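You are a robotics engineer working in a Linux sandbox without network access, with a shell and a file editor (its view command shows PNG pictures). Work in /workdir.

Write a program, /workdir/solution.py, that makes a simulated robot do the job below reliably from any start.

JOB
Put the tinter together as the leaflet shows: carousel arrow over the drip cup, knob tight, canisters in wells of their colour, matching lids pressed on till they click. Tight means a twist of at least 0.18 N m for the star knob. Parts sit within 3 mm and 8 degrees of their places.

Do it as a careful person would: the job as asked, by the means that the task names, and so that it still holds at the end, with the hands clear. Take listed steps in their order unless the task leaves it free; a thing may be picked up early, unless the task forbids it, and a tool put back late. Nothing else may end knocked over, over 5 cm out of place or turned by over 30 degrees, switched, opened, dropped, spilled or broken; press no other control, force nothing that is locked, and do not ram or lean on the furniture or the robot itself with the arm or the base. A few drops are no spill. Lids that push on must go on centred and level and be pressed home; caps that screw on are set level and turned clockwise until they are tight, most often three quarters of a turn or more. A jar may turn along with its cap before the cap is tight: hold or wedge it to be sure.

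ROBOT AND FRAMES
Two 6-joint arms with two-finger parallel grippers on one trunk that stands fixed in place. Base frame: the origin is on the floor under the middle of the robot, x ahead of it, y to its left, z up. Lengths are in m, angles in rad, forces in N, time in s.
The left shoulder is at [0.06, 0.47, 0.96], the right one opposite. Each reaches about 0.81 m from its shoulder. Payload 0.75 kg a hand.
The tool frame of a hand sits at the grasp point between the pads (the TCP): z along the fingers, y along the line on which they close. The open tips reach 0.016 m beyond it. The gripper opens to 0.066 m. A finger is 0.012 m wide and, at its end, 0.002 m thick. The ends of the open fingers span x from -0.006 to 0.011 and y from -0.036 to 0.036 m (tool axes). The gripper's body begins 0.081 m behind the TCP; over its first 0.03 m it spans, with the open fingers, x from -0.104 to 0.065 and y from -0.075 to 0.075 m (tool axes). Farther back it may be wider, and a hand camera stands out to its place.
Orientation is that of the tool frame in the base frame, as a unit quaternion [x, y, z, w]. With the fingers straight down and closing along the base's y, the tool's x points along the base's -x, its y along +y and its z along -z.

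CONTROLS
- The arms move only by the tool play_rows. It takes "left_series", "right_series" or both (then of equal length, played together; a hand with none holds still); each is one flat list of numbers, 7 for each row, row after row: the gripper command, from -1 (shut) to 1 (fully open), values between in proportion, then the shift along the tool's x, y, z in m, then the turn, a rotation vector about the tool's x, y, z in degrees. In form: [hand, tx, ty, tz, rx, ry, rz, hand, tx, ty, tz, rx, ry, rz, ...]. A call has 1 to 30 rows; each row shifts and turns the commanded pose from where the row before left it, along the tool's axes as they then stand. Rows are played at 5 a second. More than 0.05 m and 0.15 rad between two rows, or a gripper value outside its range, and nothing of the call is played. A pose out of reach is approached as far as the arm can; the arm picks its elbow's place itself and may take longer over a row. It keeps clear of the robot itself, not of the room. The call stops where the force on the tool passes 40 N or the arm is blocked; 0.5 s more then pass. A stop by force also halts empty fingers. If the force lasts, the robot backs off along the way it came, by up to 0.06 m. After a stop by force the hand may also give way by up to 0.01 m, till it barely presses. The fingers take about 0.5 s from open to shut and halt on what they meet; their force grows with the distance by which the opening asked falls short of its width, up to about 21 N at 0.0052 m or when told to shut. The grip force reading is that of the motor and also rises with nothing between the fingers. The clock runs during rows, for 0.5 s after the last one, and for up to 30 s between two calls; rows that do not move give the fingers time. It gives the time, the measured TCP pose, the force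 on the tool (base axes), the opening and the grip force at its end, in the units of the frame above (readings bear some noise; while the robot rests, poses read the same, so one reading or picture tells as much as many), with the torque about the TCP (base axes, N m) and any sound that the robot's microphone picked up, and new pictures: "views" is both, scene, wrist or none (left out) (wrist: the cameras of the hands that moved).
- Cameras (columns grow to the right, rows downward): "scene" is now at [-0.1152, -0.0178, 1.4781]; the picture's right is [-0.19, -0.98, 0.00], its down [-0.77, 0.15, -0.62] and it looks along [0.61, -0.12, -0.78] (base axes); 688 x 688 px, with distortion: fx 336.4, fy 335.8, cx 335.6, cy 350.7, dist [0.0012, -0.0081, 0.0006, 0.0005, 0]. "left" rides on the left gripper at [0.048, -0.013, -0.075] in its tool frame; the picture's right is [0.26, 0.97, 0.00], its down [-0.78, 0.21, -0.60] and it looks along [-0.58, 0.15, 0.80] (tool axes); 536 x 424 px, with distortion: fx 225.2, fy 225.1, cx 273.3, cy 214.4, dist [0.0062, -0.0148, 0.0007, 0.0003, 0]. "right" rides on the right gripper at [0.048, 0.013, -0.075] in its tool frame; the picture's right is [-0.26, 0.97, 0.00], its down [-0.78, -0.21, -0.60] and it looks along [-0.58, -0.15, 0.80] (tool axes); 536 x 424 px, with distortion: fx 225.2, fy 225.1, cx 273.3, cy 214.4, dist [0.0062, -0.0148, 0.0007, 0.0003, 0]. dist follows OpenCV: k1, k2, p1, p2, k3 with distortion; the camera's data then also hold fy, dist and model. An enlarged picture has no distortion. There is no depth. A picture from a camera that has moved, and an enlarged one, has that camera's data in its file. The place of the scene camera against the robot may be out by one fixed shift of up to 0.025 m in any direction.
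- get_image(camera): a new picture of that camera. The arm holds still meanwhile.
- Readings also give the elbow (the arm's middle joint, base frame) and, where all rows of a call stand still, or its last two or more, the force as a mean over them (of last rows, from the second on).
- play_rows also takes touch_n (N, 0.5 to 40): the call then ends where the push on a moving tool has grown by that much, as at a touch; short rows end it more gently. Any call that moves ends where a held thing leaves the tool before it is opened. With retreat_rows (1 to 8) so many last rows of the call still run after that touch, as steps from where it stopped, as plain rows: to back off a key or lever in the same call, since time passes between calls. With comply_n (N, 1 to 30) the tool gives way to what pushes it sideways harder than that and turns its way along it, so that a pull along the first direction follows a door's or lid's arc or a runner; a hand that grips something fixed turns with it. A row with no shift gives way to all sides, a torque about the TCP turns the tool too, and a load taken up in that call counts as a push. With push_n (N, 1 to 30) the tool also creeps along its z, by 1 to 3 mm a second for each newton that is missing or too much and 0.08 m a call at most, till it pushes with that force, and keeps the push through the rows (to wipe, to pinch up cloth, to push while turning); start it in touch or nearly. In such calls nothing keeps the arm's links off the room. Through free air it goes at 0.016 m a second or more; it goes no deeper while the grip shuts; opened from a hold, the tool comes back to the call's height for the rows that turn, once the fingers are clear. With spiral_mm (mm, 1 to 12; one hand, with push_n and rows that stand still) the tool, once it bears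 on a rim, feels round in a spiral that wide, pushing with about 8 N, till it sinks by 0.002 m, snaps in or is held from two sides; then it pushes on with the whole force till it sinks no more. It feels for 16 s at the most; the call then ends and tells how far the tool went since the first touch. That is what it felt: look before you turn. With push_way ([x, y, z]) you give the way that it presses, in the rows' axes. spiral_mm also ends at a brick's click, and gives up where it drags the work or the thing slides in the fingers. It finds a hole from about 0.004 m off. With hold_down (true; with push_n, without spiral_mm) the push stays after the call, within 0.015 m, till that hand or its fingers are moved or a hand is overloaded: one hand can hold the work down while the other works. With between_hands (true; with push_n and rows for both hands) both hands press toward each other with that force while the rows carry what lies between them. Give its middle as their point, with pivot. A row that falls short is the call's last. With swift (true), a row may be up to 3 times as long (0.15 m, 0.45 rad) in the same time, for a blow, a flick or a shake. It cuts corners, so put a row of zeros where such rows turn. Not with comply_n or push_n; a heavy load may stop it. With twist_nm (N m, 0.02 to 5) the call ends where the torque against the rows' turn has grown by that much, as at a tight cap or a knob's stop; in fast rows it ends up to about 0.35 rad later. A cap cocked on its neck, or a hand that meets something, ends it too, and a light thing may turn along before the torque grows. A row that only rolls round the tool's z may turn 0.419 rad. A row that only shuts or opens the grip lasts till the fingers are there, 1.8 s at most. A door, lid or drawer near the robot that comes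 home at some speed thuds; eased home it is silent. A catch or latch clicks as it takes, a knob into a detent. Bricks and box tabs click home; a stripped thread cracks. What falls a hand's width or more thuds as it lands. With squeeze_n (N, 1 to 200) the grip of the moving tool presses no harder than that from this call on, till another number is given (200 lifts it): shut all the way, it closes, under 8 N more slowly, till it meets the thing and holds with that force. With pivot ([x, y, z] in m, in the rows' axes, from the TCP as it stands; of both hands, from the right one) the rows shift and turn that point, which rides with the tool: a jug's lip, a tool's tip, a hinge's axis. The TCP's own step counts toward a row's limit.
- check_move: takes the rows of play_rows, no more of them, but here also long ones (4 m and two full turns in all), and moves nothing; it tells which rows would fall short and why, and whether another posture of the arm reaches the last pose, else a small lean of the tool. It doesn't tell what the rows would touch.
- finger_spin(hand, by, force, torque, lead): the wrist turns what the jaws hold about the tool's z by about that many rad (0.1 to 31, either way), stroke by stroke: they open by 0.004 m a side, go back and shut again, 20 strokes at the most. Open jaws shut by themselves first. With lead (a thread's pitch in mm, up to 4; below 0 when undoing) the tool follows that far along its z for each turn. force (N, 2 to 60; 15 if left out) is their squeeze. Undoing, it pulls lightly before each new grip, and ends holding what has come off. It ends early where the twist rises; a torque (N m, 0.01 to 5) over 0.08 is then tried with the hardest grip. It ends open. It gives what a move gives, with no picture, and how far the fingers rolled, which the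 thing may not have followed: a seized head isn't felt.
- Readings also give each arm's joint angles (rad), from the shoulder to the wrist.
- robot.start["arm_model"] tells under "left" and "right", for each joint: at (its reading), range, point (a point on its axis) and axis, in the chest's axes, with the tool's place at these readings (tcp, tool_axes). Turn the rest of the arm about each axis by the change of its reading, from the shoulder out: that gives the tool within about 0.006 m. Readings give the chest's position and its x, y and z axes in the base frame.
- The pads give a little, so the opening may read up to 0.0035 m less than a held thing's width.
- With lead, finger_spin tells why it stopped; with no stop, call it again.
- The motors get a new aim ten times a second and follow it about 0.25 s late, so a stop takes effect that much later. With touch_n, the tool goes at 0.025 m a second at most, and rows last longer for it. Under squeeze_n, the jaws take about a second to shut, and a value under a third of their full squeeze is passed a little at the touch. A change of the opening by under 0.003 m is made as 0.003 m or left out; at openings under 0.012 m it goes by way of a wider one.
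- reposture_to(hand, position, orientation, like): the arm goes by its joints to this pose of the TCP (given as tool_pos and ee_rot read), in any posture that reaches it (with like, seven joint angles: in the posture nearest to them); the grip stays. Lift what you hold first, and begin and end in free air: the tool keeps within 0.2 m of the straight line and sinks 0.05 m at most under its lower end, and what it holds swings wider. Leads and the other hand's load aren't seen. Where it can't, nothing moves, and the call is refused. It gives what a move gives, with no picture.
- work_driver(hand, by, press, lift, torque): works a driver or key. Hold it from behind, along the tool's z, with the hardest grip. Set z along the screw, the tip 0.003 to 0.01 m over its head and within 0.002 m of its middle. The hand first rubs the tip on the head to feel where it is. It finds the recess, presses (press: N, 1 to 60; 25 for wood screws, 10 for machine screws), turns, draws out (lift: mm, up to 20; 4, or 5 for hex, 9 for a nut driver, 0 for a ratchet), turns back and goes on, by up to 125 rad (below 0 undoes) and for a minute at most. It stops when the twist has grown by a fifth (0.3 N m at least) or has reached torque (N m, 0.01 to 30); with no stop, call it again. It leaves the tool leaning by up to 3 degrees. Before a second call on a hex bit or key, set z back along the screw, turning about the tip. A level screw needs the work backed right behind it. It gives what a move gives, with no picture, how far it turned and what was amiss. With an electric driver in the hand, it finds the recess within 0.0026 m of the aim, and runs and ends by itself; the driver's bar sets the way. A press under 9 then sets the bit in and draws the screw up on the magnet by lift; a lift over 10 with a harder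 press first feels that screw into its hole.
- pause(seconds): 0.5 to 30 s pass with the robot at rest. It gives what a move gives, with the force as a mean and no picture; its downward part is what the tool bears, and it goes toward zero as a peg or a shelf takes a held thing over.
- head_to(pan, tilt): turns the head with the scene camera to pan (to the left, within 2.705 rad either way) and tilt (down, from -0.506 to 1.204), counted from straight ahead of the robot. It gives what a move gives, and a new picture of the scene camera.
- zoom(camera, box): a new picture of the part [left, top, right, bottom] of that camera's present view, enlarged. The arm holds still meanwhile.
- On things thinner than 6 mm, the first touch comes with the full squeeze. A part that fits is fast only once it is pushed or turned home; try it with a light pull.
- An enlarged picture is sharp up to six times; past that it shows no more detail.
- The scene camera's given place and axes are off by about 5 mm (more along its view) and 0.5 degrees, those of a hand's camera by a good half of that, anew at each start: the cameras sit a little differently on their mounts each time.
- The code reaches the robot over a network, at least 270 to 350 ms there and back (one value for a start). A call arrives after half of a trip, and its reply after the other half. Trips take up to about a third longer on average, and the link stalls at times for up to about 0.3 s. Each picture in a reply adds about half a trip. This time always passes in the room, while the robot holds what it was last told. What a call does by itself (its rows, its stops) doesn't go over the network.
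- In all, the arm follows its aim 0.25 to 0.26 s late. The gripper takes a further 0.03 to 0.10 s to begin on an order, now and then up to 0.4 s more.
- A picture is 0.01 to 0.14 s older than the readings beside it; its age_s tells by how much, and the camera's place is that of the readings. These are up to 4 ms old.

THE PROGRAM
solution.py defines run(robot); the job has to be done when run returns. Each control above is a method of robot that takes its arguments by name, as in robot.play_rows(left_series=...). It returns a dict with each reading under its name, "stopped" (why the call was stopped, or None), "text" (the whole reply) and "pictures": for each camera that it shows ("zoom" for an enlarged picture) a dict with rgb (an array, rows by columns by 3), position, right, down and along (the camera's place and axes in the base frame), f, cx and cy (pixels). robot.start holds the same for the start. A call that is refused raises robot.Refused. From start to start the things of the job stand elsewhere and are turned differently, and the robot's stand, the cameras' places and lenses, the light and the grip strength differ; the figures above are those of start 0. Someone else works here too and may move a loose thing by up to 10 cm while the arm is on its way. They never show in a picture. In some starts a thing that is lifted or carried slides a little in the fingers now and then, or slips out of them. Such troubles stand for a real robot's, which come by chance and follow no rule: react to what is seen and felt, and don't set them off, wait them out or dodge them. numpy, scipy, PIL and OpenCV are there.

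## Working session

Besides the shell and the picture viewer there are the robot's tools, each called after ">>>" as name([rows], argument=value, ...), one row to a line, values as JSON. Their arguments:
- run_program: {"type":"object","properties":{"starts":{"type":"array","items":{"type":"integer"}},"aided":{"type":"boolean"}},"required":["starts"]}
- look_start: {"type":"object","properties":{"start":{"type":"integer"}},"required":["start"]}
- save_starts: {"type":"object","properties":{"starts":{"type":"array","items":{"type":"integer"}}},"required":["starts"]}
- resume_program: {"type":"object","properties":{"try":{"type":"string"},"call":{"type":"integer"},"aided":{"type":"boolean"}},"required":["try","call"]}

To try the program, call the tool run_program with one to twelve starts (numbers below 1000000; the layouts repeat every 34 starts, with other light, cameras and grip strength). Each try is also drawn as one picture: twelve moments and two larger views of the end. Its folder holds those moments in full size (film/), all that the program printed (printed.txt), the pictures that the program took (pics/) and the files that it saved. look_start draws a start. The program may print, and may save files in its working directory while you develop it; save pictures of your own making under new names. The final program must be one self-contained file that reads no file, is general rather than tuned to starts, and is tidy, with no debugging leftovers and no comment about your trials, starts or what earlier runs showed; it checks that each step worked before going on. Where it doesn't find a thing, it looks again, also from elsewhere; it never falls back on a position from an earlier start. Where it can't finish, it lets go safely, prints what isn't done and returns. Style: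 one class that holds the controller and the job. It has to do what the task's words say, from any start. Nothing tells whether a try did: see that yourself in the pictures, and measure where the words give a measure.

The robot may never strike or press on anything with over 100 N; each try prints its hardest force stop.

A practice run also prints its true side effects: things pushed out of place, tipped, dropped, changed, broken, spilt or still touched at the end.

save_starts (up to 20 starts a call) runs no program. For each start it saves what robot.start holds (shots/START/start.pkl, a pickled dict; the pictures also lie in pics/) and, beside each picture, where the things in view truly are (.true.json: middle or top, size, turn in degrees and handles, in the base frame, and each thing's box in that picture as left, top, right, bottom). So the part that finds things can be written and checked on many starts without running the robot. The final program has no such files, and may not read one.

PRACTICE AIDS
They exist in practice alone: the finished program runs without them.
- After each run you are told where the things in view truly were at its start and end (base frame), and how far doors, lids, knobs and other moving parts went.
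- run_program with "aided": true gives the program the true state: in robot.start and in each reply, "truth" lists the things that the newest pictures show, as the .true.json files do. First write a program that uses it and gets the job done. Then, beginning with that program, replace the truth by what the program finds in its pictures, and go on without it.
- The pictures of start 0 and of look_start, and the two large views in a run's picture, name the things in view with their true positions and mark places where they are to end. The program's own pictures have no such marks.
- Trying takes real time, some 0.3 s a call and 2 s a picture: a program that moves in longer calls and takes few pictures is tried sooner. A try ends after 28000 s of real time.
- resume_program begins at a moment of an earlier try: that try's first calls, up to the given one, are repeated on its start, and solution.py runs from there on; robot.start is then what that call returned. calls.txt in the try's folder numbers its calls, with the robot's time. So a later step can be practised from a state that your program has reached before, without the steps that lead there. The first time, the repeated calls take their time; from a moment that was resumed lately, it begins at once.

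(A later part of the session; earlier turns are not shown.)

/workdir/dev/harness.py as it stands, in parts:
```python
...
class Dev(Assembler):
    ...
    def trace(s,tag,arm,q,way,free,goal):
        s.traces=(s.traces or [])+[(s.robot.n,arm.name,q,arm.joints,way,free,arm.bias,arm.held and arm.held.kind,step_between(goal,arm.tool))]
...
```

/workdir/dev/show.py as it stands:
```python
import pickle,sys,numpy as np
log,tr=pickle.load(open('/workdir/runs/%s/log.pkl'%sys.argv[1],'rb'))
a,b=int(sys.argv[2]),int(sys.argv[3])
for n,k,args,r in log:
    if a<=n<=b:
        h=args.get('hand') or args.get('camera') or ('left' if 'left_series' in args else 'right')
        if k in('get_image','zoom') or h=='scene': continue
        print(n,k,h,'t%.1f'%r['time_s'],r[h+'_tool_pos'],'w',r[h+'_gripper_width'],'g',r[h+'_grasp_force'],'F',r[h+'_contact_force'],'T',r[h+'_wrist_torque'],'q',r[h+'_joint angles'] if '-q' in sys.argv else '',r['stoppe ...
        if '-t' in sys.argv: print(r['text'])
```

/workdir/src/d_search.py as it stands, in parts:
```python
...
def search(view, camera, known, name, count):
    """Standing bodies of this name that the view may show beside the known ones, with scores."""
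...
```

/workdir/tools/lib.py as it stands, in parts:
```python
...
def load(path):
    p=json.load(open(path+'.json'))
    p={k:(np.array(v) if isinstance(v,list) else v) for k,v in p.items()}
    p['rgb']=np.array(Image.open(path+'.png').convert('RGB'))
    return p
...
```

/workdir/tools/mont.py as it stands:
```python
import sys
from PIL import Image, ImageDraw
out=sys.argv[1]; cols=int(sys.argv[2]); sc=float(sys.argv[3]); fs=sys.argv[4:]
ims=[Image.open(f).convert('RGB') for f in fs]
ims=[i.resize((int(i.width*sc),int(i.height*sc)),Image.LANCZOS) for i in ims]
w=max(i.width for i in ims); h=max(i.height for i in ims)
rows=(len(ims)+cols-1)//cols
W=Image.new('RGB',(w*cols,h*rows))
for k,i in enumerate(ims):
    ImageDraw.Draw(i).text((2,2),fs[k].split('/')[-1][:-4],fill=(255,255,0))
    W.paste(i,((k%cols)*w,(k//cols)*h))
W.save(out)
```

>>> run_program(starts=[231,232,233,234])

```text
start 231: the program ran to its end; ended at 1395 s after 879 calls; force stops 0; side effects: none; picture: runs/038_start231/film.png
truly, at the start (base frame, m): drip cup middle [0.435, 0.338, 0.756], turned -73.0 degrees; tinter carousel middle [0.429, 0.092, 0.757], turned -94.0 degrees; brass spacer middle [0.516, 0.34, 0.744], turned -116.0 degrees; red tint canister middle [0.446, -0.411, 0.777], turned 4.0 degrees; tint stirrer middle [0.629, -0.255, 0.794], turned 8.0 degrees; pump plunger middle [0.757, -0.256, 0.799], turned -113.0 degrees; yellow tint canister middle [0.451, -0.231, 0.777], turned -19.0 degrees; tint stirrer middle [0.616, -0.345, 0.794], turned -19.0 degrees; pump plunger middle [0.737, -0.302, 0.799], turned -113.0 degrees; blue tint canister middle [0.327, -0.472, 0.777], turned -6.0 degrees; tint stirrer middle [0.627, -0.412, 0.794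], turned -4.0 degrees; pump plunger middle [0.717, -0.348, 0.799], turned -113.0 degrees; green tint canister middle [0.323, -0.219, 0.777], turned 4.0 degrees; tint stirrer middle [0.642, -0.521, 0.794], turned -3.0 degrees; pump plunger middle [0.697, -0.394, 0.799], turned -113.0 degrees; star knob middle [0.537, 0.252, 0.754], turned -57.0 degrees
truly, at the end (base frame, m): drip cup middle [0.45, -0.11, 0.764], turned -76.0 degrees; tinter carousel middle [0.54, -0.11, 0.827], turned -90.0 degrees; brass spacer middle [0.54, -0.11, 0.848], turned -177.0 degrees; red tint canister middle [0.491, -0.059, 0.853], turned 134.0 degrees; tint stirrer middle [0.499, -0.151, 0.874], turned 19.0 degrees; pump plunger middle [0.472, -0.176, 0.873], turned -85.0 degrees; yellow tint canister middle [0.49, -0.16, 0.853], turned -137.0 degrees; tint stirrer middle [0.582, -0.153, 0.874], turned -1.0 degrees; pump plunger middle [0.608, -0.178, 0.873], turned -61.0 degrees; blue tint canister middle [0.59, -0.16, 0.853], turned -44.0 degrees; tint stirrer middle [0.499, -0.068, 0.874], turned 26.0 degrees; pump plunger middle [0.474, -0.041, 0.873], turned -106.0 degrees; green tint canister middle [0.592, -0.059, 0.853], turned 45.0 degrees; tint stirrer middle [0.585, -0.068, 0.874], turned 25.0 degrees; pump plunger middle [0.61, -0.042, 0.873], turned -92.0 degrees; star knob middle [0.54, -0.11, 0.867], turned -153.0 degrees
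The tinter is assembled.

start 232: the program ran to its end; ended at 1237 s after 785 calls; force stops 0; side effects: none; picture: runs/038_start232/film.png
truly, at the start (base frame, m): drip cup middle [0.339, 0.323, 0.756], turned -72.0 degrees; tinter carousel middle [0.484, 0.105, 0.757], turned -91.0 degrees; brass spacer middle [0.587, 0.256, 0.744], turned -110.0 degrees; red tint canister middle [0.354, -0.404, 0.777], turned 22.0 degrees; tint stirrer middle [0.599, -0.264, 0.794], turned 13.0 degrees; pump plunger middle [0.709, -0.19, 0.799], turned -73.0 degrees; yellow tint canister middle [0.403, -0.232, 0.777], turned 19.0 degrees; tint stirrer middle [0.639, -0.332, 0.794], turned 4.0 degrees; pump plunger middle [0.724, -0.238, 0.799], turned -73.0 degrees; blue tint canister middle [0.453, -0.449, 0.777], turned -1.0 degrees; tint stirrer middle [0.618, -0.412, 0.794], turned -12.0 degrees; pump plunger middle [0.738, -0.286, 0.799], turned -73.0 degrees; green tint canister middle [0.415, -0.31, 0.777], turned 6.0 degrees; tint stirrer middle [0.68, -0.488, 0.794], turned -11.0 degrees; pump plunger middle [0.752, -0.334, 0.799], turned -73.0 degrees; star knob middle [0.536, 0.358, 0.754], turned -122.0 degrees
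truly, at the end (base frame, m): drip cup middle [0.45, -0.11, 0.764], turned -29.0 degrees; tinter carousel middle [0.54, -0.109, 0.827], turned -89.0 degrees; brass spacer middle [0.54, -0.11, 0.848], turned 157.0 degrees; red tint canister middle [0.488, -0.058, 0.853], turned 135.0 degrees; tint stirrer middle [0.496, -0.065, 0.874], turned 37.0 degrees; pump plunger middle [0.709, -0.19, 0.799], turned -73.0 degrees; yellow tint canister middle [0.489, -0.16, 0.853], turned -134.0 degrees; tint stirrer middle [0.582, -0.065, 0.874], turned 15.0 degrees; pump plunger middle [0.724, -0.238, 0.799], turned -73.0 degrees; blue tint canister middle [0.592, -0.159, 0.853], turned -44.0 degrees; tint stirrer middle [0.496, -0.151, 0.874], turned 0.0 degrees; pump plunger middle [0.738, -0.286, 0.799], turned -73.0 degrees; green tint canister middle [0.59, -0.058, 0.853], turned 43.0 degrees; tint stirrer middle [0.815, -0.527, 0.752], turned 20.0 degrees; pump plunger middle [0.752, -0.334, 0.799], turned -73.0 degrees; star knob middle [0.54, -0.11, 0.867], turned 148.0 degrees
337 t587 STOP stopped (right hand): the held thing left the tool; the commanded pose is now the measured
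Trouble: the green canister slipped out of the fingers.
390 t659 STOP stopped (right hand): the held thing left the tool; the commanded pose is now the measured
Trouble: the blue canister slipped out of the fingers.
Trouble: the stirrer is not where it was.
Trouble: no hand can bring the part to its place.
Trouble: no hand can bring the part to its place.
Trouble: no hand can bring the part to its place.
Trouble: no hand can bring the part to its place.
Trouble: no hand can bring the part to its place.
Trouble: no hand can bring the part to its place.
Trouble: no hand can bring the part to its place.
Trouble: no hand can bring the part to its place.
Trouble: no hand can bring the part to its place.
Trouble: no hand can bring the part to its place.
Trouble: no hand can bring the part to its place.
Trouble: no hand can bring the part to its place.
Trouble: no hand can bring the part to its place.
Trouble: no hand can bring the part to its place.
Trouble: no hand can bring the part to its place.
Trouble: no hand can bring the part to its place.
Giving up: the stirrer step could not be finished.
Not done: stirrer on the blue canister, green lid on the green canister, red lid on the red canister, blue lid on the blue canister, yellow lid on the yellow canister, plunger on the green canister, plunger on the red canister, plunger on the blue canister, plunger on the yellow canister

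start 233: the program ran to its end; ended at 775 s after 462 calls; force stops 0; side effects: none; picture: runs/038_start233/film.png
truly, at the start (base frame, m): drip cup middle [0.39, 0.437, 0.756], turned -90.0 degrees; tinter carousel middle [0.54, 0.217, 0.757], turned -92.0 degrees; brass spacer middle [0.534, 0.455, 0.744], turned -106.0 degrees; red tint canister middle [0.313, -0.285, 0.777], turned 31.0 degrees; tint stirrer middle [0.609, -0.151, 0.794], turned 4.0 degrees; pump plunger middle [0.693, -0.175, 0.799], turned -97.0 degrees; yellow tint canister middle [0.359, -0.144, 0.777], turned 16.0 degrees; tint stirrer middle [0.602, -0.251, 0.794], turned 1.0 degrees; pump plunger middle [0.687, -0.225, 0.799], turned -97.0 degrees; blue tint canister middle [0.407, -0.411, 0.777], turned -19.0 degrees; tint stirrer middle [0.599, -0.311, 0.794], turned -1.0 degrees; pump plunger middle [0.68, -0.275, 0.799], turned -97.0 degrees; green tint canister middle [0.454, -0.119, 0.777], turned -4.0 degrees; tint stirrer middle [0.649, -0.396, 0.794], turned 22.0 degrees; pump plunger middle [0.674, -0.324, 0.799], turned -97.0 degrees; star knob middle [0.509, 0.386, 0.754], turned -93.0 degrees
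truly, at the end (base frame, m): drip cup middle [0.45, -0.01, 0.764], turned -172.0 degrees; tinter carousel middle [0.539, -0.01, 0.827], turned -91.0 degrees; brass spacer middle [0.54, -0.01, 0.848], turned -103.0 degrees; red tint canister middle [0.489, 0.042, 0.853], turned 134.0 degrees; tint stirrer middle [0.609, -0.151, 0.794], turned 4.0 degrees; pump plunger middle [0.693, -0.175, 0.799], turned -97.0 degrees; yellow tint canister middle [0.489, -0.06, 0.853], turned -136.0 degrees; tint stirrer middle [0.602, -0.251, 0.794], turned 1.0 degrees; pump plunger middle [0.687, -0.225, 0.799], turned -97.0 degrees; blue tint canister middle [0.589, -0.062, 0.853], turned -45.0 degrees; tint stirrer middle [0.599, -0.311, 0.794], turned -1.0 degrees; pump plunger middle [0.68, -0.275, 0.799], turned -97.0 degrees; green tint canister middle [0.252, -0.067, 0.759], turned -63.0 degrees; tint stirrer middle [0.649, -0.396, 0.794], turned 22.0 degrees; pump plunger middle [0.674, -0.324, 0.799], turned -97.0 degrees; star knob middle [0.54, -0.01, 0.867], turned -117.0 degrees
329 t606 STOP stopped (left hand): the held thing left the tool; the commanded pose is now the measured 
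Trouble: the green canister slipped out of the fingers.
Trouble: no hand can bring the part to its place.
Trouble: no hand can bring the part to its place.
Trouble: no hand can bring the part to its place.
Trouble: no hand can bring the part to its place.
Trouble: no hand can bring the part to its place.
Trouble: no hand can bring the part to its place.
Trouble: no hand can bring the part to its place.
Trouble: no hand can bring the part to its place.
Trouble: no hand can bring the part to its place.
Trouble: no hand can bring the part to its place.
Trouble: no hand can bring the part to its place.
Trouble: no hand can bring the part to its place.
Trouble: no hand can bring the part to its place.
Trouble: no hand can bring the part to its place.
Trouble: no hand can bring the part to its place.
Trouble: no hand can bring the part to its place.
Giving up: the canister step could not be finished.
Not done: green canister on the carousel, stirrer on the green canister, stirrer on the red canister, stirrer on the blue canister, stirrer on the yellow canister, green lid on the green canister, red lid on the red canister, blue lid on the blue canister, yellow lid on the yellow canister, plunger on the green canister, plunger on the red canister, plunger on the blue canister, plunger on the yellow canister

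start 234: the program ran to its end; ended at 1304 s after 828 calls; force stops 0; side effects: none; picture: runs/038_start234/film.png
truly, at the start (base frame, m): drip cup middle [0.395, 0.324, 0.756], turned -107.0 degrees; tinter carousel middle [0.541, 0.101, 0.757], turned -87.0 degrees; brass spacer middle [0.387, 0.235, 0.744], turned -107.0 degrees; red tint canister middle [0.295, -0.35, 0.777], turned -30.0 degrees; tint stirrer middle [0.638, -0.252, 0.794], turned 25.0 degrees; pump plunger middle [0.71, -0.248, 0.799], turned -77.0 degrees; yellow tint canister middle [0.407, -0.228, 0.777], turned -18.0 degrees; tint stirrer middle [0.594, -0.324, 0.794], turned -2.0 degrees; pump plunger middle [0.721, -0.296, 0.799], turned -77.0 degrees; blue tint canister middle [0.41, -0.483, 0.777], turned -3.0 degrees; tint stirrer middle [0.648, -0.401, 0.794], turned 3.0 degrees; pump plunger middle [0.733, -0.345, 0.799], turned -77.0 degrees; green tint canister middle [0.443, -0.303, 0.777], turned -1.0 degrees; tint stirrer middle [0.723, -0.465, 0.794], turned -8.0 degrees; pump plunger middle [0.744, -0.394, 0.799], turned -77.0 degrees; star knob middle [0.574, 0.315, 0.754], turned -117.0 degrees
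truly, at the end (base frame, m): drip cup middle [0.45, -0.11, 0.764], turned -88.0 degrees; tinter carousel middle [0.54, -0.111, 0.827], turned -90.0 degrees; brass spacer middle [0.54, -0.11, 0.848], turned -174.0 degrees; red tint canister middle [0.489, -0.06, 0.853], turned 135.0 degrees; tint stirrer middle [0.496, -0.153, 0.874], turned 43.0 degrees; pump plunger middle [0.472, -0.178, 0.873], turned -68.0 degrees; yellow tint canister middle [0.489, -0.161, 0.853], turned -136.0 degrees; tint stirrer middle [0.581, -0.152, 0.874], turned 15.0 degrees; pump plunger middle [0.606, -0.178, 0.873], turned -55.0 degrees; blue tint canister middle [0.59, -0.161, 0.853], turned -46.0 degrees; tint stirrer middle [0.496, -0.068, 0.874], turned 37.0 degrees; pump plunger middle [0.471, -0.043, 0.873], turned -82.0 degrees; green tint canister middle [0.59, -0.061, 0.853], turned 45.0 degrees; tint stirrer middle [0.581, -0.069, 0.874], turned 27.0 degrees; pump plunger middle [0.608, -0.043, 0.873], turned -56.0 degrees; star knob middle [0.54, -0.11, 0.867], turned 148.0 degrees
Trouble: the carousel is not where it was.
The tinter is assembled.
```

```bash
cd /workdir; grep -E "MISHAP|seek|lean|refit|STOP" runs/038_start232/trace.txt | cut -c1-220 | uniq | head -40; echo; grep -E "MISHAP|seek|lean|refit|STOP" runs/038_start233/trace.txt | cut -c1-220 | head -24
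```

```text
10 t6 cup left lean/heading [40.0 240.0] 320.00 cost 1.24 1.92 final
36 t52 carousel left lean/heading [30.0 260.0] 260.00 cost 1.03 0.97 [0.0 0.0 1.0 360.0 112.8 740.0]
59 t84 blue lid right lean/heading [10.0 150.0] 170.00 cost 2.72 1.99 [0.0 0.0 1.0 300.0 -87.2 740.0]
82 t118 carousel right lean/heading [40.0 80.0] 80.00 cost 1.38 1.40 final
134 t184 spacer left lean/heading [30.0 250.0] 220.00 cost 1.79 1.63 [0.0 0.0 1.0 300.0 72.6 740.0]
158 t219 spacer right lean/heading [30.0 150.0] 80.00 cost 1.99 1.96 final
164 t229   refit spacer 0.53 0.57 [-0.3 0.3 0.0 0.0 0.0 -82.5]
166 t231   refit spacer 0.48 0.43 [-0.4 -0.2 0.0 0.0 0.0 73.1]
187 t257 knob left lean/heading [30.0 240.0] 240.00 cost 0.82 1.01 [0.0 0.0 1.0 300.0 72.4 740.0]
210 t289 knob right lean/heading [30.0 120.0] 60.00 cost 1.20 1.16 final
324 t569 green canister right lean/heading [30.0 310.0] 310.00 cost 1.74 1.96 final
337 t587 STOP stopped (right hand): the held thing left the tool; the commanded pose is now the measured one
337 t587 MISHAP the green canister slipped out of the fingers
345 t595   seek green canister (np.float64(0.44), [0.664, -0.47, 0.763], np.float64(0.0)) (np.float64(0.34), [0.662, -0.469, 0.763], np.float64(0.1))
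345 t595   seek stirrer (np.float64(0.46), [0.624, -0.334, 0.76], np.float64(-0.1)) (np.float64(0.4), [0.639, -0.302, 0.74], np.float64(1.0)) (np.float64(0.23), [0.827, -0.555, 0.759], np.float64(-0.1)) (np.float64(0.19)
345 t595 red canister right lean/heading [30.0 200.0] 200.00 cost 1.09 1.61 final
375 t638 blue canister right lean/heading [30.0 140.0] 140.00 cost 1.03 1.39 final
390 t659 STOP stopped (right hand): the held thing left the tool; the commanded pose is now the measured one
390 t659 MISHAP the blue canister slipped out of the fingers
396 t663   seek blue canister (np.float64(0.28), [0.324, -0.473, 0.763], np.float64(0.0))
396 t663 yellow canister right lean/heading [20.0 200.0] 200.00 cost 1.42 1.37 final
422 t702 green canister right lean/heading [-110.0 120.0] 120.00 cost 2.05 1.80 [0.5 0.9 0.0 301.5 0.7 763.0]
446 t744 green canister left lean/heading [-50.0 110.0] 110.00 cost 1.44 1.79 [0.0 0.0 1.0 400.0 52.8 740.0]
473 t789 green canister right lean/heading [30.0 320.0] 320.00 cost 1.16 1.82 final
502 t830 blue canister right lean/heading [120.0 290.0] 290.00 cost 1.11 1.45 [0.0 1.0 0.0 320.0 -4.5 763.0]
531 t882 blue canister left lean/heading [-50.0 110.0] 110.00 cost 1.42 1.97 [0.0 0.0 1.0 360.0 112.5 740.0]
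560 t929 blue canister right lean/heading [30.0 10.0] 10.00 cost 1.39 2.46 final
592 t974 stirrer right lean/heading [40.0 50.0] 20.00 cost 1.37 1.49 final
618 t1010 stirrer right lean/heading [30.0 50.0] 310.00 cost 1.22 1.22 final
644 t1044 stirrer right lean/heading [-130.0 70.0] 70.00 cost 6.13 3.89 [0.0 1.0 -0.1 400.0 18.6 759.8]
650 t1063 MISHAP the stirrer is not where it was
657 t1070   seek stirrer (np.float64(0.41), [0.626, -0.346, 0.76], np.float64(-0.1)) (np.float64(0.33), [0.626, -0.347, 0.759], np.float64(-0.1)) (np.float64(0.26), [0.625, -0.348, 0.759], np.float64(-0.0)) (np.float64(0
657 t1070 stirrer right lean/heading [-130.0 50.0] 50.00 cost 6.64 3.81 [0.0 1.0 -0.1 400.0 18.7 759.8]
680 t1113 stirrer left lean/heading [50.0 230.0] 270.00 cost 3.46 1.76 [0.0 0.0 1.0 360.0 -27.3 740.0]
707 t1157 stirrer right lean/heading [30.0 50.0] 210.00 cost 1.18 1.23 final
737 t1200 MISHAP no hand can bring the part to its place
743 t1205 MISHAP no hand can bring the part to its place
746 t1205 MISHAP no hand can bring the part to its place
749 t1205 MISHAP no hand can bring the part to its place
752 t1205 MISHAP no hand can bring the part to its place

11 t8 cup left lean/heading [30.0 30.0] 350.00 cost 1.00 1.37 final
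36 t55 green canister right lean/heading [30.0 120.0] 120.00 cost 1.30 1.01 [0.0 0.0 1.0 320.0 53.3 740.0]
62 t95 blue lid right lean/heading [20.0 20.0] 300.00 cost 1.92 1.68 [0.0 0.0 1.0 560.0 -486.6 740.0]
89 t136 carousel left lean/heading [40.0 300.0] 300.00 cost 1.51 4.42 final
138 t206 spacer left lean/heading [30.0 260.0] 300.00 cost 1.54 2.16 final
169 t250 knob left lean/heading [30.0 240.0] 300.00 cost 0.85 1.38 final
316 t585 green canister left lean/heading [40.0 240.0] 240.00 cost 1.20 1.77 final
329 t606 STOP stopped (left hand): the held thing left the tool; the commanded pose is now the measured one
329 t606 MISHAP the green canister slipped out of the fingers
335 t611   seek green canister (np.float64(0.36), [0.278, -0.036, 0.763], np.float64(0.0))
335 t611 red canister right lean/heading [30.0 250.0] 250.00 cost 1.59 1.70 final
361 t651 blue canister right lean/heading [40.0 120.0] 120.00 cost 1.21 1.88 final
387 t688 yellow canister right lean/heading [20.0 200.0] 200.00 cost 1.32 1.69 final
414 t729 MISHAP no hand can bring the part to its place
420 t736 MISHAP no hand can bring the part to its place
423 t736 MISHAP no hand can bring the part to its place
426 t736 MISHAP no hand can bring the part to its place
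429 t736 MISHAP no hand can bring the part to its place
432 t736 MISHAP no hand can bring the part to its place
435 t736 MISHAP no hand can bring the part to its place
438 t736 MISHAP no hand can bring the part to its place
441 t736 MISHAP no hand can bring the part to its place
444 t736 MISHAP no hand can bring the part to its place
447 t736 MISHAP no hand can bring the part to its place
```

View /workdir/runs/038_start232/film.png

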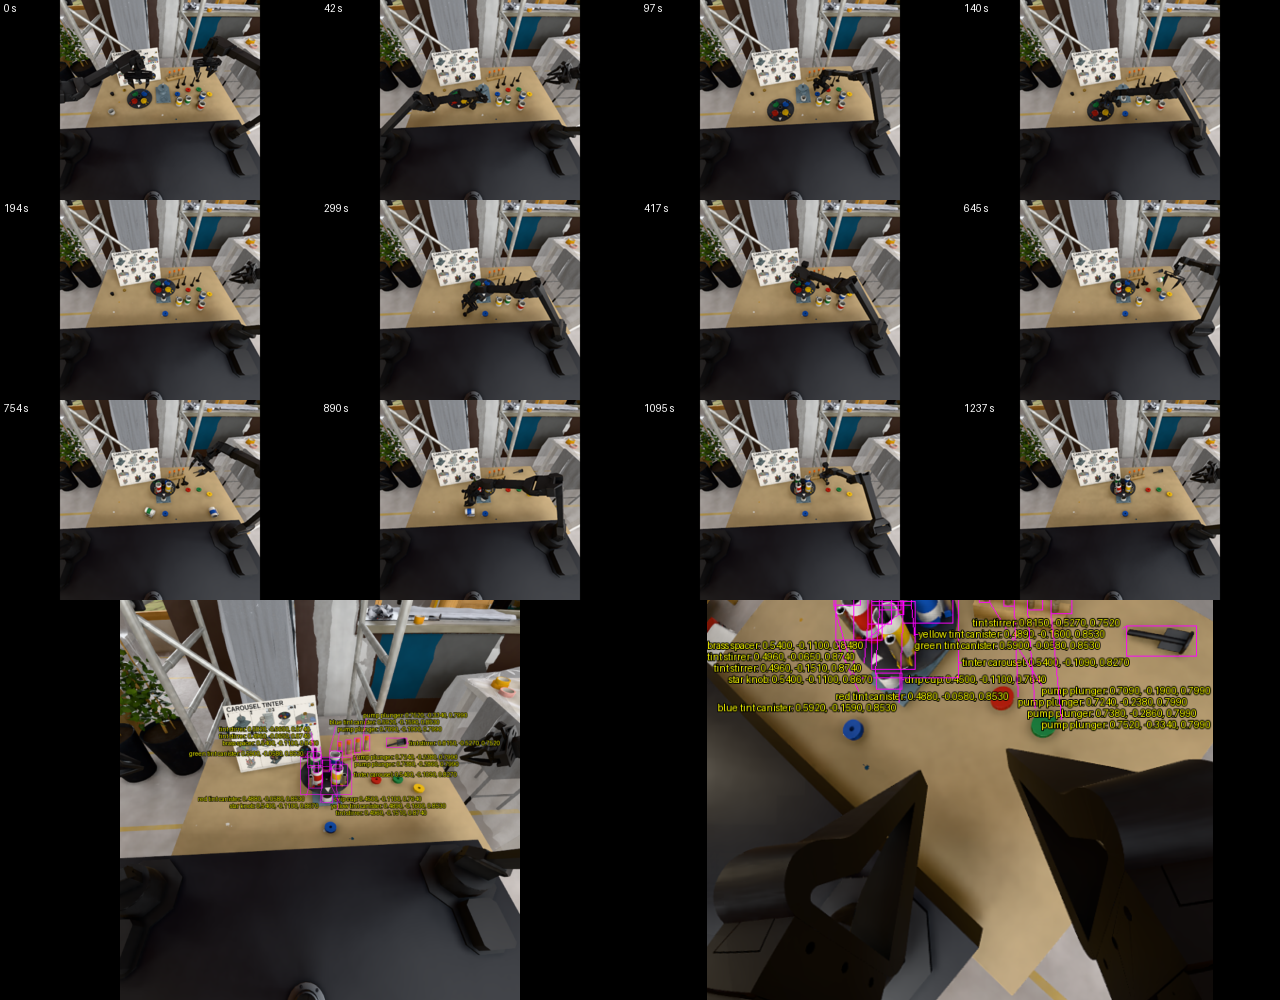

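```bash
cd /workdir && python dev/show.py 038_start232 330 339 -q | cut -c1-330; grep -E "^33[0-9] " runs/038_start232/trace.txt | cut -c1-200; python dev/show.py 038_start232 384 391 -q| cut -c1-330;  grep -E "^38[4-9] " runs/038_start232/trace.txt | cut -c1-200; python dev/show.py 038_start233 323 330 -q| cut -c1-330; grep -E "^32[3-9] " runs/038_start233/trace.txt | cut -c1-200
```

```text
330 play_rows right t577.4 [0.3933, -0.2963, 0.8329] w 0.0624 g 0.0 F [0.5, -0.2, 1.7] T [-0.01, 0.03, 0.02] q [0.731, 0.302, 0.0, 2.093, -0.705, 0.803, -1.105]  
332 play_rows right t579.7 [0.3919, -0.2975, 0.8091] w 0.0624 g 0.0 F [-0.3, -0.8, 0.1] T [-0.02, -0.04, -0.02] q [0.731, 0.361, 0.0, 2.105, -0.749, 0.754, -1.035]  
333 play_rows right t581.4 [0.392, -0.2976, 0.8089] w 0.0448 g 33.2 F [-0.1, 0.8, 2.2] T [0.09, 0.07, 0.03] q [0.731, 0.361, 0.0, 2.107, -0.752, 0.752, -1.035]  
335 play_rows right t583.8 [0.3943, -0.2976, 0.8536] w 0.045 g 32.9 F [-0.3, 0.8, -3.7] T [0.08, -0.04, 0.03] q [0.73, 0.253, 0.0, 2.079, -0.677, 0.855, -1.147]  
337 reposture_to right t586.8 [0.3982, -0.2971, 0.9856] w 0.0 g 25.9 F [-0.9, -0.5, -0.7] T [0.04, 0.0, 0.02] q [0.728, 0.028, 0.0, 1.876, -0.543, 1.201, -1.428] stopped (right hand): the held thing left the tool; the commanded pose is now the measured one [('heard', 'thud')]
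338 play_rows right t588.0 [0.3983, -0.2971, 0.9857] w 0.016 g 0.0 F [0.0, 0.4, 0.2] T [0.01, 0.04, -0.01] q [0.728, 0.028, 0.0, 1.876, -0.543, 1.201, -1.428]  
339 reposture_to right t589.2 [0.4001, -0.2968, 1.0305] w 0.016 g 0.0 F [0.5, -0.2, -1.0] T [0.02, -0.04, -0.01] q [0.728, -0.009, 0.0, 1.768, -0.525, 1.319, -1.506]  
331 t577     look [-0.1 -0.1 -0.3 -0.1 0.9 -0.1] 
333 t581   width 44.8 miss [0.1 1.1 -1.5 -0.8 -3.2 -2.4] 124 0.81
334 t581     look [0.2 0.2 0.2 0.1 -0.3 0.1] held 128 0.77 [0.1 -0.2 -0.1 -0.8 -0.6 2.1] 
336 t584     look [-0.1 -0.2 -0.3 -0.1 -0.1 -0.4] held 128 0.80 [-0.0 -0.1 -0.0 -0.6 -0.4 0.5] 
336 t584   travel 0.05 0.13 0.08
337 t587 STOP stopped (right hand): the held thing left the tool; the commanded pose is now the measured one
337 t587 MISHAP the green canister slipped out of the fingers
339 t589   travel 0.05 0 0
384 play_rows right t651.4 [0.4482, -0.4554, 0.8107] w 0.0621 g 0.0 F [0.8, 0.0, 1.0] T [-0.02, 0.07, 0.0] q [-0.122, 0.613, 0.0, 1.623, 0.325, 1.316, 0.475]  
385 play_rows right t653.1 [0.448, -0.4553, 0.8105] w 0.045 g 33.1 F [-0.1, -1.4, 3.4] T [-0.07, 0.0, 0.02] q [-0.122, 0.613, 0.0, 1.625, 0.325, 1.316, 0.475]  
387 play_rows right t655.5 [0.4481, -0.4551, 0.8548] w 0.045 g 33.5 F [0.9, 0.1, -2.7] T [0.02, -0.1, 0.03] q [-0.122, 0.534, 0.0, 1.593, 0.318, 1.428, 0.51]  
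389 reposture_to right t658.0 [0.4481, -0.4554, 0.9345] w 0.0459 g 0.0 F [-0.2, 0.2, -1.8] T [-0.04, -0.07, 0.05] q [-0.122, 0.417, 0.0, 1.497, 0.316, 1.63, 0.571]  
390 reposture_to right t658.9 [0.4481, -0.4552, 0.9352] w 0.0 g 26.1 F [-1.0, -0.3, -0.8] T [0.02, -0.05, -0.01] q [-0.122, 0.417, 0.0, 1.496, 0.316, 1.634, 0.571] stopped (right hand): the held thing left the tool; the commanded pose is now the measured one [('heard', 'thud')]
391 play_rows right t660.1 [0.449, -0.4555, 0.9352] w 0.016 g 0.0 F [1.1, 0.2, 0.5] T [-0.02, 0.01, -0.02] q [-0.122, 0.417, 0.0, 1.496, 0.316, 1.63, 0.571]  
385 t653   width 45.0 miss [-0.1 -0.5 -0.3 -0.9 1.5 0.8] 128 0.87
386 t653     look [0.0 -0.1 -0.0 0.2 -0.1 0.1] held 120 0.83 [-0.2 0.2 0.0 -0.4 -0.6 -0.3] 
388 t656     look [0.1 -0.0 -0.1 -0.1 0.3 -0.0] held 121 0.82 [-0.0 -0.0 0.1 0.0 0.0 0.6] 
388 t656   travel 0.05 0.08 0.13
324 play_rows left t598.4 [0.3207, 0.0522, 0.8118] w 0.0623 g 0.1 F [0.4, -0.1, 2.1] T [0.01, 0.03, 0.01] q [0.759, 0.621, 0.0, 1.696, 0.942, 0.869, 1.119]  
325 play_rows left t600.2 [0.3207, 0.0526, 0.8114] w 0.0448 g 26.6 F [-1.4, 1.1, 4.4] T [0.07, 0.09, -0.02] q [0.759, 0.621, 0.0, 1.696, 0.939, 0.869, 1.121]  
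327 play_rows left t602.9 [0.321, 0.0527, 0.8545] w 0.0448 g 26.8 F [-1.0, -0.5, -2.1] T [-0.05, -0.04, 0.05] q [0.759, 0.532, 0.0, 1.679, 0.869, 0.937, 1.227]  
329 reposture_to left t605.6 [0.3248, 0.0467, 0.9519] w 0.0 g 21.4 F [1.1, -1.1, 1.3] T [0.02, 0.01, 0.0] q [0.759, 0.393, 0.0, 1.553, 0.77, 1.115, 1.447] stopped (left hand): the held thing left the tool; the commanded pose is now the measured one 
330 play_rows left t606.9 [0.3248, 0.0461, 0.9511] w 0.016 g 0.0 F [0.8, -1.4, 1.9] T [0.0, 0.03, -0.01] q [0.759, 0.396, 0.0, 1.555, 0.775, 1.114, 1.44]  
323 t596     look [0.3 0.1 0.1 -0.2 0.9 0.1] [('base', 39, 0.44)]
325 t600   width 44.8 miss [-0.7 -0.9 1.3 -5.2 0.4 -3.9] 126 0.88
326 t600     look [0.2 -0.1 0.1 -0.0 -0.4 -0.4] held 98 0.95 [0.3 -0.2 -0.1 -2.7 -3.8 -0.6] 
328 t603     look [-0.3 0.0 -0.1 0.0 0.6 -0.6] held 98 0.98 [0.1 -0.0 0.0 -0.3 -1.8 0.2] 
328 t603   travel 0.05 0.13 0.13
329 t606 STOP stopped (left hand): the held thing left the tool; the commanded pose is now the measured one
329 t606 MISHAP the green canister slipped out of the fingers
```

```bash
cd /workdir && cat dev/dry_fall.py; cat dev/dry.py; cat tools/lib.py | head -60; ls runs/038_start233/state* runs/038_start233/survey* runs/038_start232/state_7* runs/038_start232/survey_7*
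```

```text
import sys
_n=__name__; __name__='x'; exec(open('/workdir/dev/dry.py').read()); __name__=_n
import copy
M=pickle.load(open('/workdir/dev/maps.pkl','rb'))
for f in glob.glob('/workdir/runs/0[2-9]*/state_*.pkl'):
    if int(f.split('_')[-1][:-4])<12 and int(f.split('/')[-2][:3])>=23:
        step,st,_=undump(f); M[f.split('/')[-2]]=[(b.name,b.pose) for b in st['things']]
L={int(k.split('start')[-1])%34:k for k in sorted(M)}
start=pickle.load(open('/workdir/shots/0/start.pkl','rb'))
def fresh(l):
    R=type('R',(),dict(start=start,Refused=KeyError)); j=Dry(R); j.trav=[]; j.mv=[]; j.swings=0
    j.things=[body(*b) for b in M[L[l]]]
    if not j.named('rack'):
        P=np.array([b.pose[:2,3] for b in j.named('plunger')]); d=np.linalg.svd(P-P.mean(0))[2][0]
        j.things.append(body('rack',upright([*P.mean(0),TABLE_Z],np.arctan2(d[1],d[0])+np.pi/2)))
    j.prepare(); return j
def clone(j):
    R=j.robot; j.robot=None; dump(vars(j),'/tmp/c%d.pkl'%os.getpid()); j.robot=R
    k=Dry.__new__(Dry); vars(k).update(undump('/tmp/c%d.pkl'%os.getpid())); k.robot=R; k.mv=[]; return k
def topple(j,part,rng):
    others=[t for t in j.things if t is not part]
    for _ in range(200):
        yaw=rng.uniform(0,2*np.pi); d=rng.uniform(.0,.09) if part.kind=='stirrer' else rng.uniform(0,.05)
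        mid=part.pose[:3,3]+d*np.array([np.cos(yaw),np.sin(yaw),0])+np.r_[rng.normal(0,.012,2),0]; mid[2]=TABLE_Z
        rest=lying(19.8,54,-8.2,rng.uniform(0,180)) if part.kind=='stirrer' else lying(23,37,roll=rng.choice([68.5,-68.5]))
        if part.kind=='lid': rest=FALLEN['lid'][int('wheel' not in sys.argv)]
        b=body(part.name,upright(mid,yaw)@rest); pts=carry(b.pose,outline(b.shape,UP,.006)[0])
        g=gaps_to([t for t in others if t.kind!='carousel'],np.c_[pts,np.zeros(len(pts))])
        if g[:-2].min()>0 and g[-1]>0: break
    j.things=others+[b]; return b,yaw
kind=sys.argv[1]; n=int(sys.argv[2]); k={'canister':4,'stirrer':5,'lid':6}[kind]
ONLY=[tuple(map(int,a.split(','))) for a in sys.argv if ',' in a]
for l in (sorted({o[0] for o in ONLY}) or [int(a) for a in sys.argv[3:] if a.isdigit()] or sorted(L)):
    j=fresh(l)
    for s in STEPS[:k]: j.work_through(s)
    for seed in range(n):
        if ONLY and (l,seed) not in ONLY: continue
        rng=np.random.default_rng(100*l+seed); c=clone(j); c.verbose='-v' in sys.argv
        m=rng.integers(4)
        while len(c.undone([STEPS[k]]))>4-m: c.advance(*c.undone([STEPS[k]])[0])
        name,host=c.undone([STEPS[k]])[0]
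        part=cheapest(c.plan([p for p in c.named(name) if is_loose(p)],seat_on(c.named(host)[0],name))).part
        for a in c.arms: c.park(a)
        b,yaw=topple(c,part,rng); c.mv=[]; t=time.time(); mid=carry(b.pose,b.shape.middle); rel=mid[:2]-c.named('base')[0].pose[:2,3]
        say=c.say; mis=[]
        def sy(*a):
            if a[0]!='MISHAP': return say(*a)
            mis.append(a[1])
            if len(mis)>4: raise RuntimeError('x')
        c.say=sy
        import io,contextlib
        with contextlib.redirect_stdout(sys.stdout if c.verbose else io.StringIO()):
            try: c.work_through(STEPS[k]); ok='ok  '
            except RuntimeError as e: ok="FAIL"
        print(l,seed,ok,mid[:2].round(2),'r%.2f'%np.linalg.norm(rel),'yaw %.0f'%(yaw/DEG),'%.0fs'%(time.time()-t),len(mis),{str(x) for x in mis} or '',[(n.split()[-1][:4],round(float(x),1),w[0]) for n,x,w in c.mv if x>3.5 or w!='final'],flush=True)
"""Kinematic dry run of the planner on stored maps."""
exec(open('/workdir/dev/harness.py').read())
import sys
class Dry(Assembler):
    cfg={}; verbose=False
    def say(s,*a):
        if s.verbose or a[0]=='MISHAP': print('   ',*map(fmt,a))
        if a[0]=='  travel': s.trav.append(a[1:])
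        if len(a)>7 and isinstance(a[5],str) and a[5]=='cost': s.mv.append((a[0],max(a[6],a[7]),a[-1] if isinstance(a[-1],str) else 'way'))
    def checkpoint(s,k): pass
    def prepare(s):
        for arm in s.arms: s.park(arm)
    def survey(s):
        for arm in s.arms: s.park(arm)
    def scout(s,n): pass
    def look(s,arm,unsure=None): pass
    def glide(s,arm,*goals,**o): s.go(arm,goals[-1])
    def swing(s,arm,q): arm.joints=q; arm.parked=False; s.follow(arm); s.swings+=1
    def set_jaws(s,arm,width,**o): arm.width=width or 0.03
    def go(s,arm,tool):
        q=nearest(readings_for(arm,tool),arm.joints); s.swing(arm,q); s.swings-=1
    def take(s,arm,part,way):
        tool=part.pose@grasp_on(part,*way[1:3]); s.park(s.other(arm))
        s.travel(arm,nearest(readings_for(arm,shifted(tool,LIFT*UP)),way[3:])); s.go(arm,tool)
        arm.width=part.handling.width; arm.held,arm.grip=part,inverse(arm.tool)@part.pose
        home=part.seat or seat_at(part.pose,RACK_DEPTH*(part.kind=='plunger' and stands(part.pose)))
        arm.home,part.seat=(home,0,way[3:]),None
        s.go(arm,shifted(tool,max(LIFT,home.depth+HOVER)*UP))
    def put(s,arm,seat,turn,like):
        part=arm.held; frame=pose_of(seat)@upright([0,0,0],turn); tool=frame@inverse(arm.grip)
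        s.travel(arm,nearest(readings_for(arm,shifted(tool,(seat.depth+HOVER)*UP)),like)); s.go(arm,tool)
        arm.held,part.seat=None,seat if seat.host else None; settle(part,frame)
        arm.width+=JAW_ROOM; s.go(arm,shifted(tool,LIFT*UP))
    def tighten(s,knob):
        arm,way,angle=s.plan_strokes(knob); s.mv.append(('stroke%d'%round(angle/DEG),way[0],'final')); s.park(s.other(arm))
        s.travel(arm,nearest(readings_for(arm,shifted(knob.pose@grasp_on(knob,*way[1:3]),LIFT*UP)),way[3:]))
        knob.fast=True; knob.pose=shifted(knob.pose,-.0074*UP)
    def press_home(s,lid): lid.fast=True
def dry(things,verbose=False,start=pickle.load(open('/workdir/shots/0/start.pkl','rb'))):
    R=type('R',(),dict(start=start,Refused=KeyError)); j=Dry(R); j.verbose=verbose; j.trav=[]; j.mv=[]; j.swings=0
    j.things=things
    if not j.named('rack'):
        P=np.array([b.pose[:2,3] for b in j.named('plunger')]); d=np.linalg.svd(P-P.mean(0))[2][0]
        j.things.append(body('rack',upright([*P.mean(0),TABLE_Z],np.arctan2(d[1],d[0])+np.pi/2)))
    t=time.time(); j.assemble()
    print('   moves',len(j.mv),'swings',j.swings,'tight travels',sum(x[0]<.03 for x in j.trav),'high',sum(max(x[1:])>.15 for x in j.trav),'%.0fs'%(time.time()-t),[(n,round(float(c),1),w) for n,c,w in j.mv if c>4 or w!='final' or 'stroke' in n])
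    return j
if __name__=='__main__':
    M=pickle.load(open('/workdir/dev/maps.pkl','rb'))
    for f in glob.glob('/workdir/runs/0[2-9]*/state_*.pkl'):
        if int(f.split('_')[-1][:-4])<12 and int(f.split('/')[-2][:3])>=23:
            step,st,_=undump(f); M[f.split('/')[-2]]=[(b.name,b.pose) for b in st['things']]
    L={int(k.split('start')[-1])%34:k for k in sorted(M)}
    for l in sorted(L):
        if len(sys.argv)<2 or str(l) in sys.argv[1:]:
            print(l,L[l]); dry([body(*b) for b in M[L[l]]],'-v' in sys.argv)
import glob, json, pickle, os, time
from PIL import Image
_src=''.join(open(_f).read() for _f in sorted(glob.glob('/workdir/src/[a-y]_*.py')))
import linecache; linecache.cache['all.py']=(len(_src),None,_src.splitlines(True),'all.py')
exec(compile(_src,'all.py','exec'), globals())
np.set_printoptions(precision=4,suppress=True,linewidth=200)
def load(path):
    p=json.load(open(path+'.json'))
    p={k:(np.array(v) if isinstance(v,list) else v) for k,v in p.items()}
    p['rgb']=np.array(Image.open(path+'.png').convert('RGB'))
    return p
def overlay(view,camera,bodies,sc=2,reach=2):
    im=cv2.resize(np.clip(view.rgb,0,255).astype(np.uint8),None,fx=sc,fy=sc,interpolation=cv2.INTER_CUBIC)
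    cs,_=cv2.findContours(cv2.resize(view.blind,None,fx=sc,fy=sc,interpolation=cv2.INTER_NEAREST),cv2.RETR_LIST,cv2.CHAIN_APPROX_SIMPLE)
    cv2.drawContours(im,cs,-1,(90,90,160),1)
    e=visible_edges(view,camera,bodies,range(len(bodies)))
    if len(e.owner):
        g,l=match_edges(view,e,reach)
        for p,gg,ll in zip(e.pixels,g,l):
            c=(0,255,0) if (abs(gg)<1 and ll>0.25) else ((255,0,255) if ll<=0.25 else (0,255,255))
            cv2.circle(im,tuple((((p+0.5)*sc-0.5)*16).astype(int)),14,c,-1,cv2.LINE_AA,4)
    return im
def save(ims,path,cols=2):
    h=max(i.shape[0] for i in ims); w=max(i.shape[1] for i in ims)
    W=np.zeros((h*((len(ims)+cols-1)//cols),w*cols,3),np.uint8)
    for k,i in enumerate(ims): W[k//cols*h:k//cols*h+i.shape[0],k%cols*w:k%cols*w+i.shape[1]]=i
    Image.fromarray(W).save(path)
def truth_bodies(things):
    out=[]
    for t in things:
        n=t['name']; c=np.array(t['centre']); yaw=t['yaw']*DEG; z=t['foot_top_z'][0]
        name={'drip cup':'cup','tinter carousel':'carousel','brass spacer':'spacer','tint stirrer':'stirrer','pump plunger':'plunger','star knob':'knob'}.get(n) or n.replace(' tint','').replace(' canister lid',' lid')
        if name.endswith('canister'): c=c-0.0115*np.array([np.cos(yaw),np.sin(yaw),0])
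        if name=='carousel': yaw+=np.pi/2
        out.append(body(name,upright([c[0],c[1],z],yaw)))
    return out
runs/038_start232/state_707.pkl
runs/038_start232/state_737.pkl
runs/038_start232/state_743.pkl
runs/038_start232/state_746.pkl
runs/038_start232/state_749.pkl
runs/038_start232/state_752.pkl
runs/038_start232/state_755.pkl
runs/038_start232/state_758.pkl
runs/038_start232/state_761.pkl
runs/038_start232/state_764.pkl
runs/038_start232/state_767.pkl
runs/038_start232/state_770.pkl
runs/038_start232/state_773.pkl
runs/038_start232/state_776.pkl
runs/038_start232/state_779.pkl
runs/038_start232/state_782.pkl
runs/038_start232/state_785.pkl
runs/038_start232/survey_743.jpg
runs/038_start232/survey_746.jpg
runs/038_start232/survey_749.jpg
runs/038_start232/survey_752.jpg
runs/038_start232/survey_755.jpg
runs/038_start232/survey_758.jpg
runs/038_start232/survey_761.jpg
runs/038_start232/survey_764.jpg
runs/038_start232/survey_767.jpg
runs/038_start232/survey_770.jpg
runs/038_start232/survey_773.jpg
runs/038_start232/survey_776.jpg
runs/038_start232/survey_779.jpg
runs/038_start232/survey_782.jpg
runs/038_start232/survey_785.jpg
runs/038_start233/state_11.pkl
runs/038_start233/state_138.pkl
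runs/038_start233/state_169.pkl
runs/038_start233/state_194.pkl
runs/038_start233/state_316.pkl
runs/038_start233/state_335.pkl
runs/038_start233/state_36.pkl
runs/038_start233/state_361.pkl
runs/038_start233/state_387.pkl
runs/038_start233/state_414.pkl
runs/038_start233/state_420.pkl
runs/038_start233/state_423.pkl
runs/038_start233/state_426.pkl
runs/038_start233/state_429.pkl
runs/038_start233/state_432.pkl
runs/038_start233/state_435.pkl
runs/038_start233/state_438.pkl
runs/038_start233/state_441.pkl
runs/038_start233/state_444.pkl
runs/038_start233/state_447.pkl
runs/038_start233/state_450.pkl
runs/038_start233/state_453.pkl
runs/038_start233/state_456.pkl
runs/038_start233/state_459.pkl
runs/038_start233/state_462.pkl
runs/038_start233/state_62.pkl
runs/038_start233/state_89.pkl
runs/038_start233/survey_335.jpg
runs/038_start233/survey_420.jpg
runs/038_start233/survey_423.jpg
runs/038_start233/survey_426.jpg
runs/038_start233/survey_429.jpg
runs/038_start233/survey_432.jpg
runs/038_start233/survey_435.jpg
runs/038_start233/survey_438.jpg
runs/038_start233/survey_441.jpg
runs/038_start233/survey_444.jpg
runs/038_start233/survey_447.jpg
runs/038_start233/survey_450.jpg
runs/038_start233/survey_453.jpg
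runs/038_start233/survey_456.jpg
runs/038_start233/survey_459.jpg
runs/038_start233/survey_462.jpg
runs/038_start233/survey_7.jpg
```

```bash
cd /workdir && python tools/mont.py /tmp/m.jpg 1 0.8 runs/038_start233/survey_420.jpg runs/038_start232/survey_743.jpg && python -c "
from PIL import Image; print(Image.open('/tmp/m.jpg').size)"; python -c "import mujoco" ; python -c "import pybullet"
```

```text
(1128, 1148)Traceback (most recent call last):
  File "<string>", line 1, in <module>
    import pybullet
ModuleNotFoundError: No module named 'pybullet'
```

View /tmp/m.jpg

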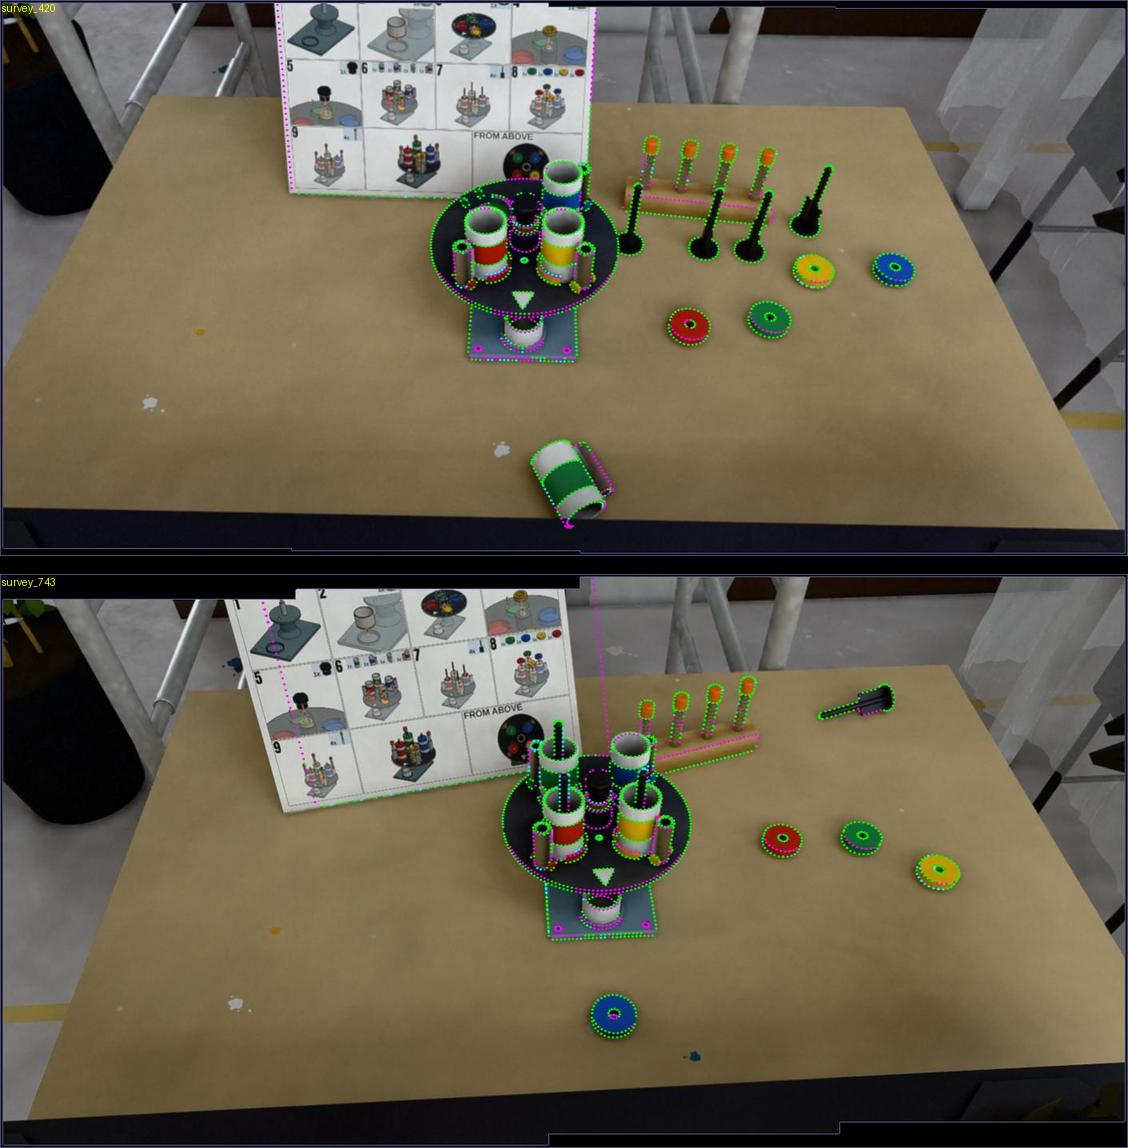

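```bash
cd /workdir && cat > dev/t_slips.py <<'EOF'
import glob,re,pickle,numpy as np,sys
tot=0;lifts=0
for f in sorted(glob.glob('/workdir/runs/0[2-9]*/trace.txt')):
    run=f.split('/')[-2]
    if int(run[:3])<int(sys.argv[1]): continue
    L=open(f).read().splitlines(); out=[]; n=0
    try: log=pickle.load(open(f.replace('trace.txt','log.pkl'),'rb'))[0]
    except Exception: continue
    by={e[0]:e for e in log}; drop=False
    for i,l in enumerate(L):
        if 'lean/heading' in l: hand='left' if ' left lean' in l else 'right'; drop=False
        if '  width' in l: g=int(l.split()[0]); n+=1
        if 'DROPPING' in l: drop=True
        if 'slipped' in l and not drop:
            c=int(l.split()[0]); p0=np.array(by[g][3][hand+'_tool_pos']); p=np.array(by[c][3][hand+'_tool_pos'])
            s=[x for x in L[i:i+60] if ' seek ' in x][:1]
            m=re.search(r'\[([^\]]*)\], np.float64\(([^)]*)\)',s[0]) if s else None
            land=np.array(m.group(1).split(','),float) if m else None
            out.append('#%d %s call+%d up %.0f side %.0f -> %s'%(n,l.split('the ')[1].split(' slip')[0],c-g,1e3*(p-p0)[2],1e3*np.linalg.norm((p-p0)[:2]),'%.0f mm z%s'%(1e3*np.linalg.norm(land[:2]-p[:2]),m.group(2)) if m else '?'))
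    lifts+=n; tot+=len(out)
    if n>=8 or out: print(run,n,out)
print(tot,lifts)
EOF
python dev/t_slips.py 20
```

```text
020_start104 25 []
023_start114 20 []
023_start115 23 []
023_start116 23 []
027_start105 23 []
027_start139 24 []
031_start117 12 []
031_start118 13 []
032_start0 17 []
032_start2 17 []
033_start119 12 []
033_start120 13 []
035_start210 39 ['#18 stirrer call+4 up 119 side 6 -> 53 mm z-0.2', '#21 green lid call+4 up 177 side 3 -> 16 mm z1.0']
035_start212 25 []
035_start213 23 []
036_start224 4 ['#1 cup call+5 up 114 side 298 -> 103 mm z1.0']
038_start231 25 []
038_start232 23 ['#9 green canister call+4 up 177 side 6 -> 317 mm z0.0', '#11 blue canister call+5 up 125 side 0 -> 125 mm z0.0']
038_start233 10 ['#7 green canister call+4 up 140 side 7 -> 95 mm z0.0']
038_start234 24 []
6 450
```

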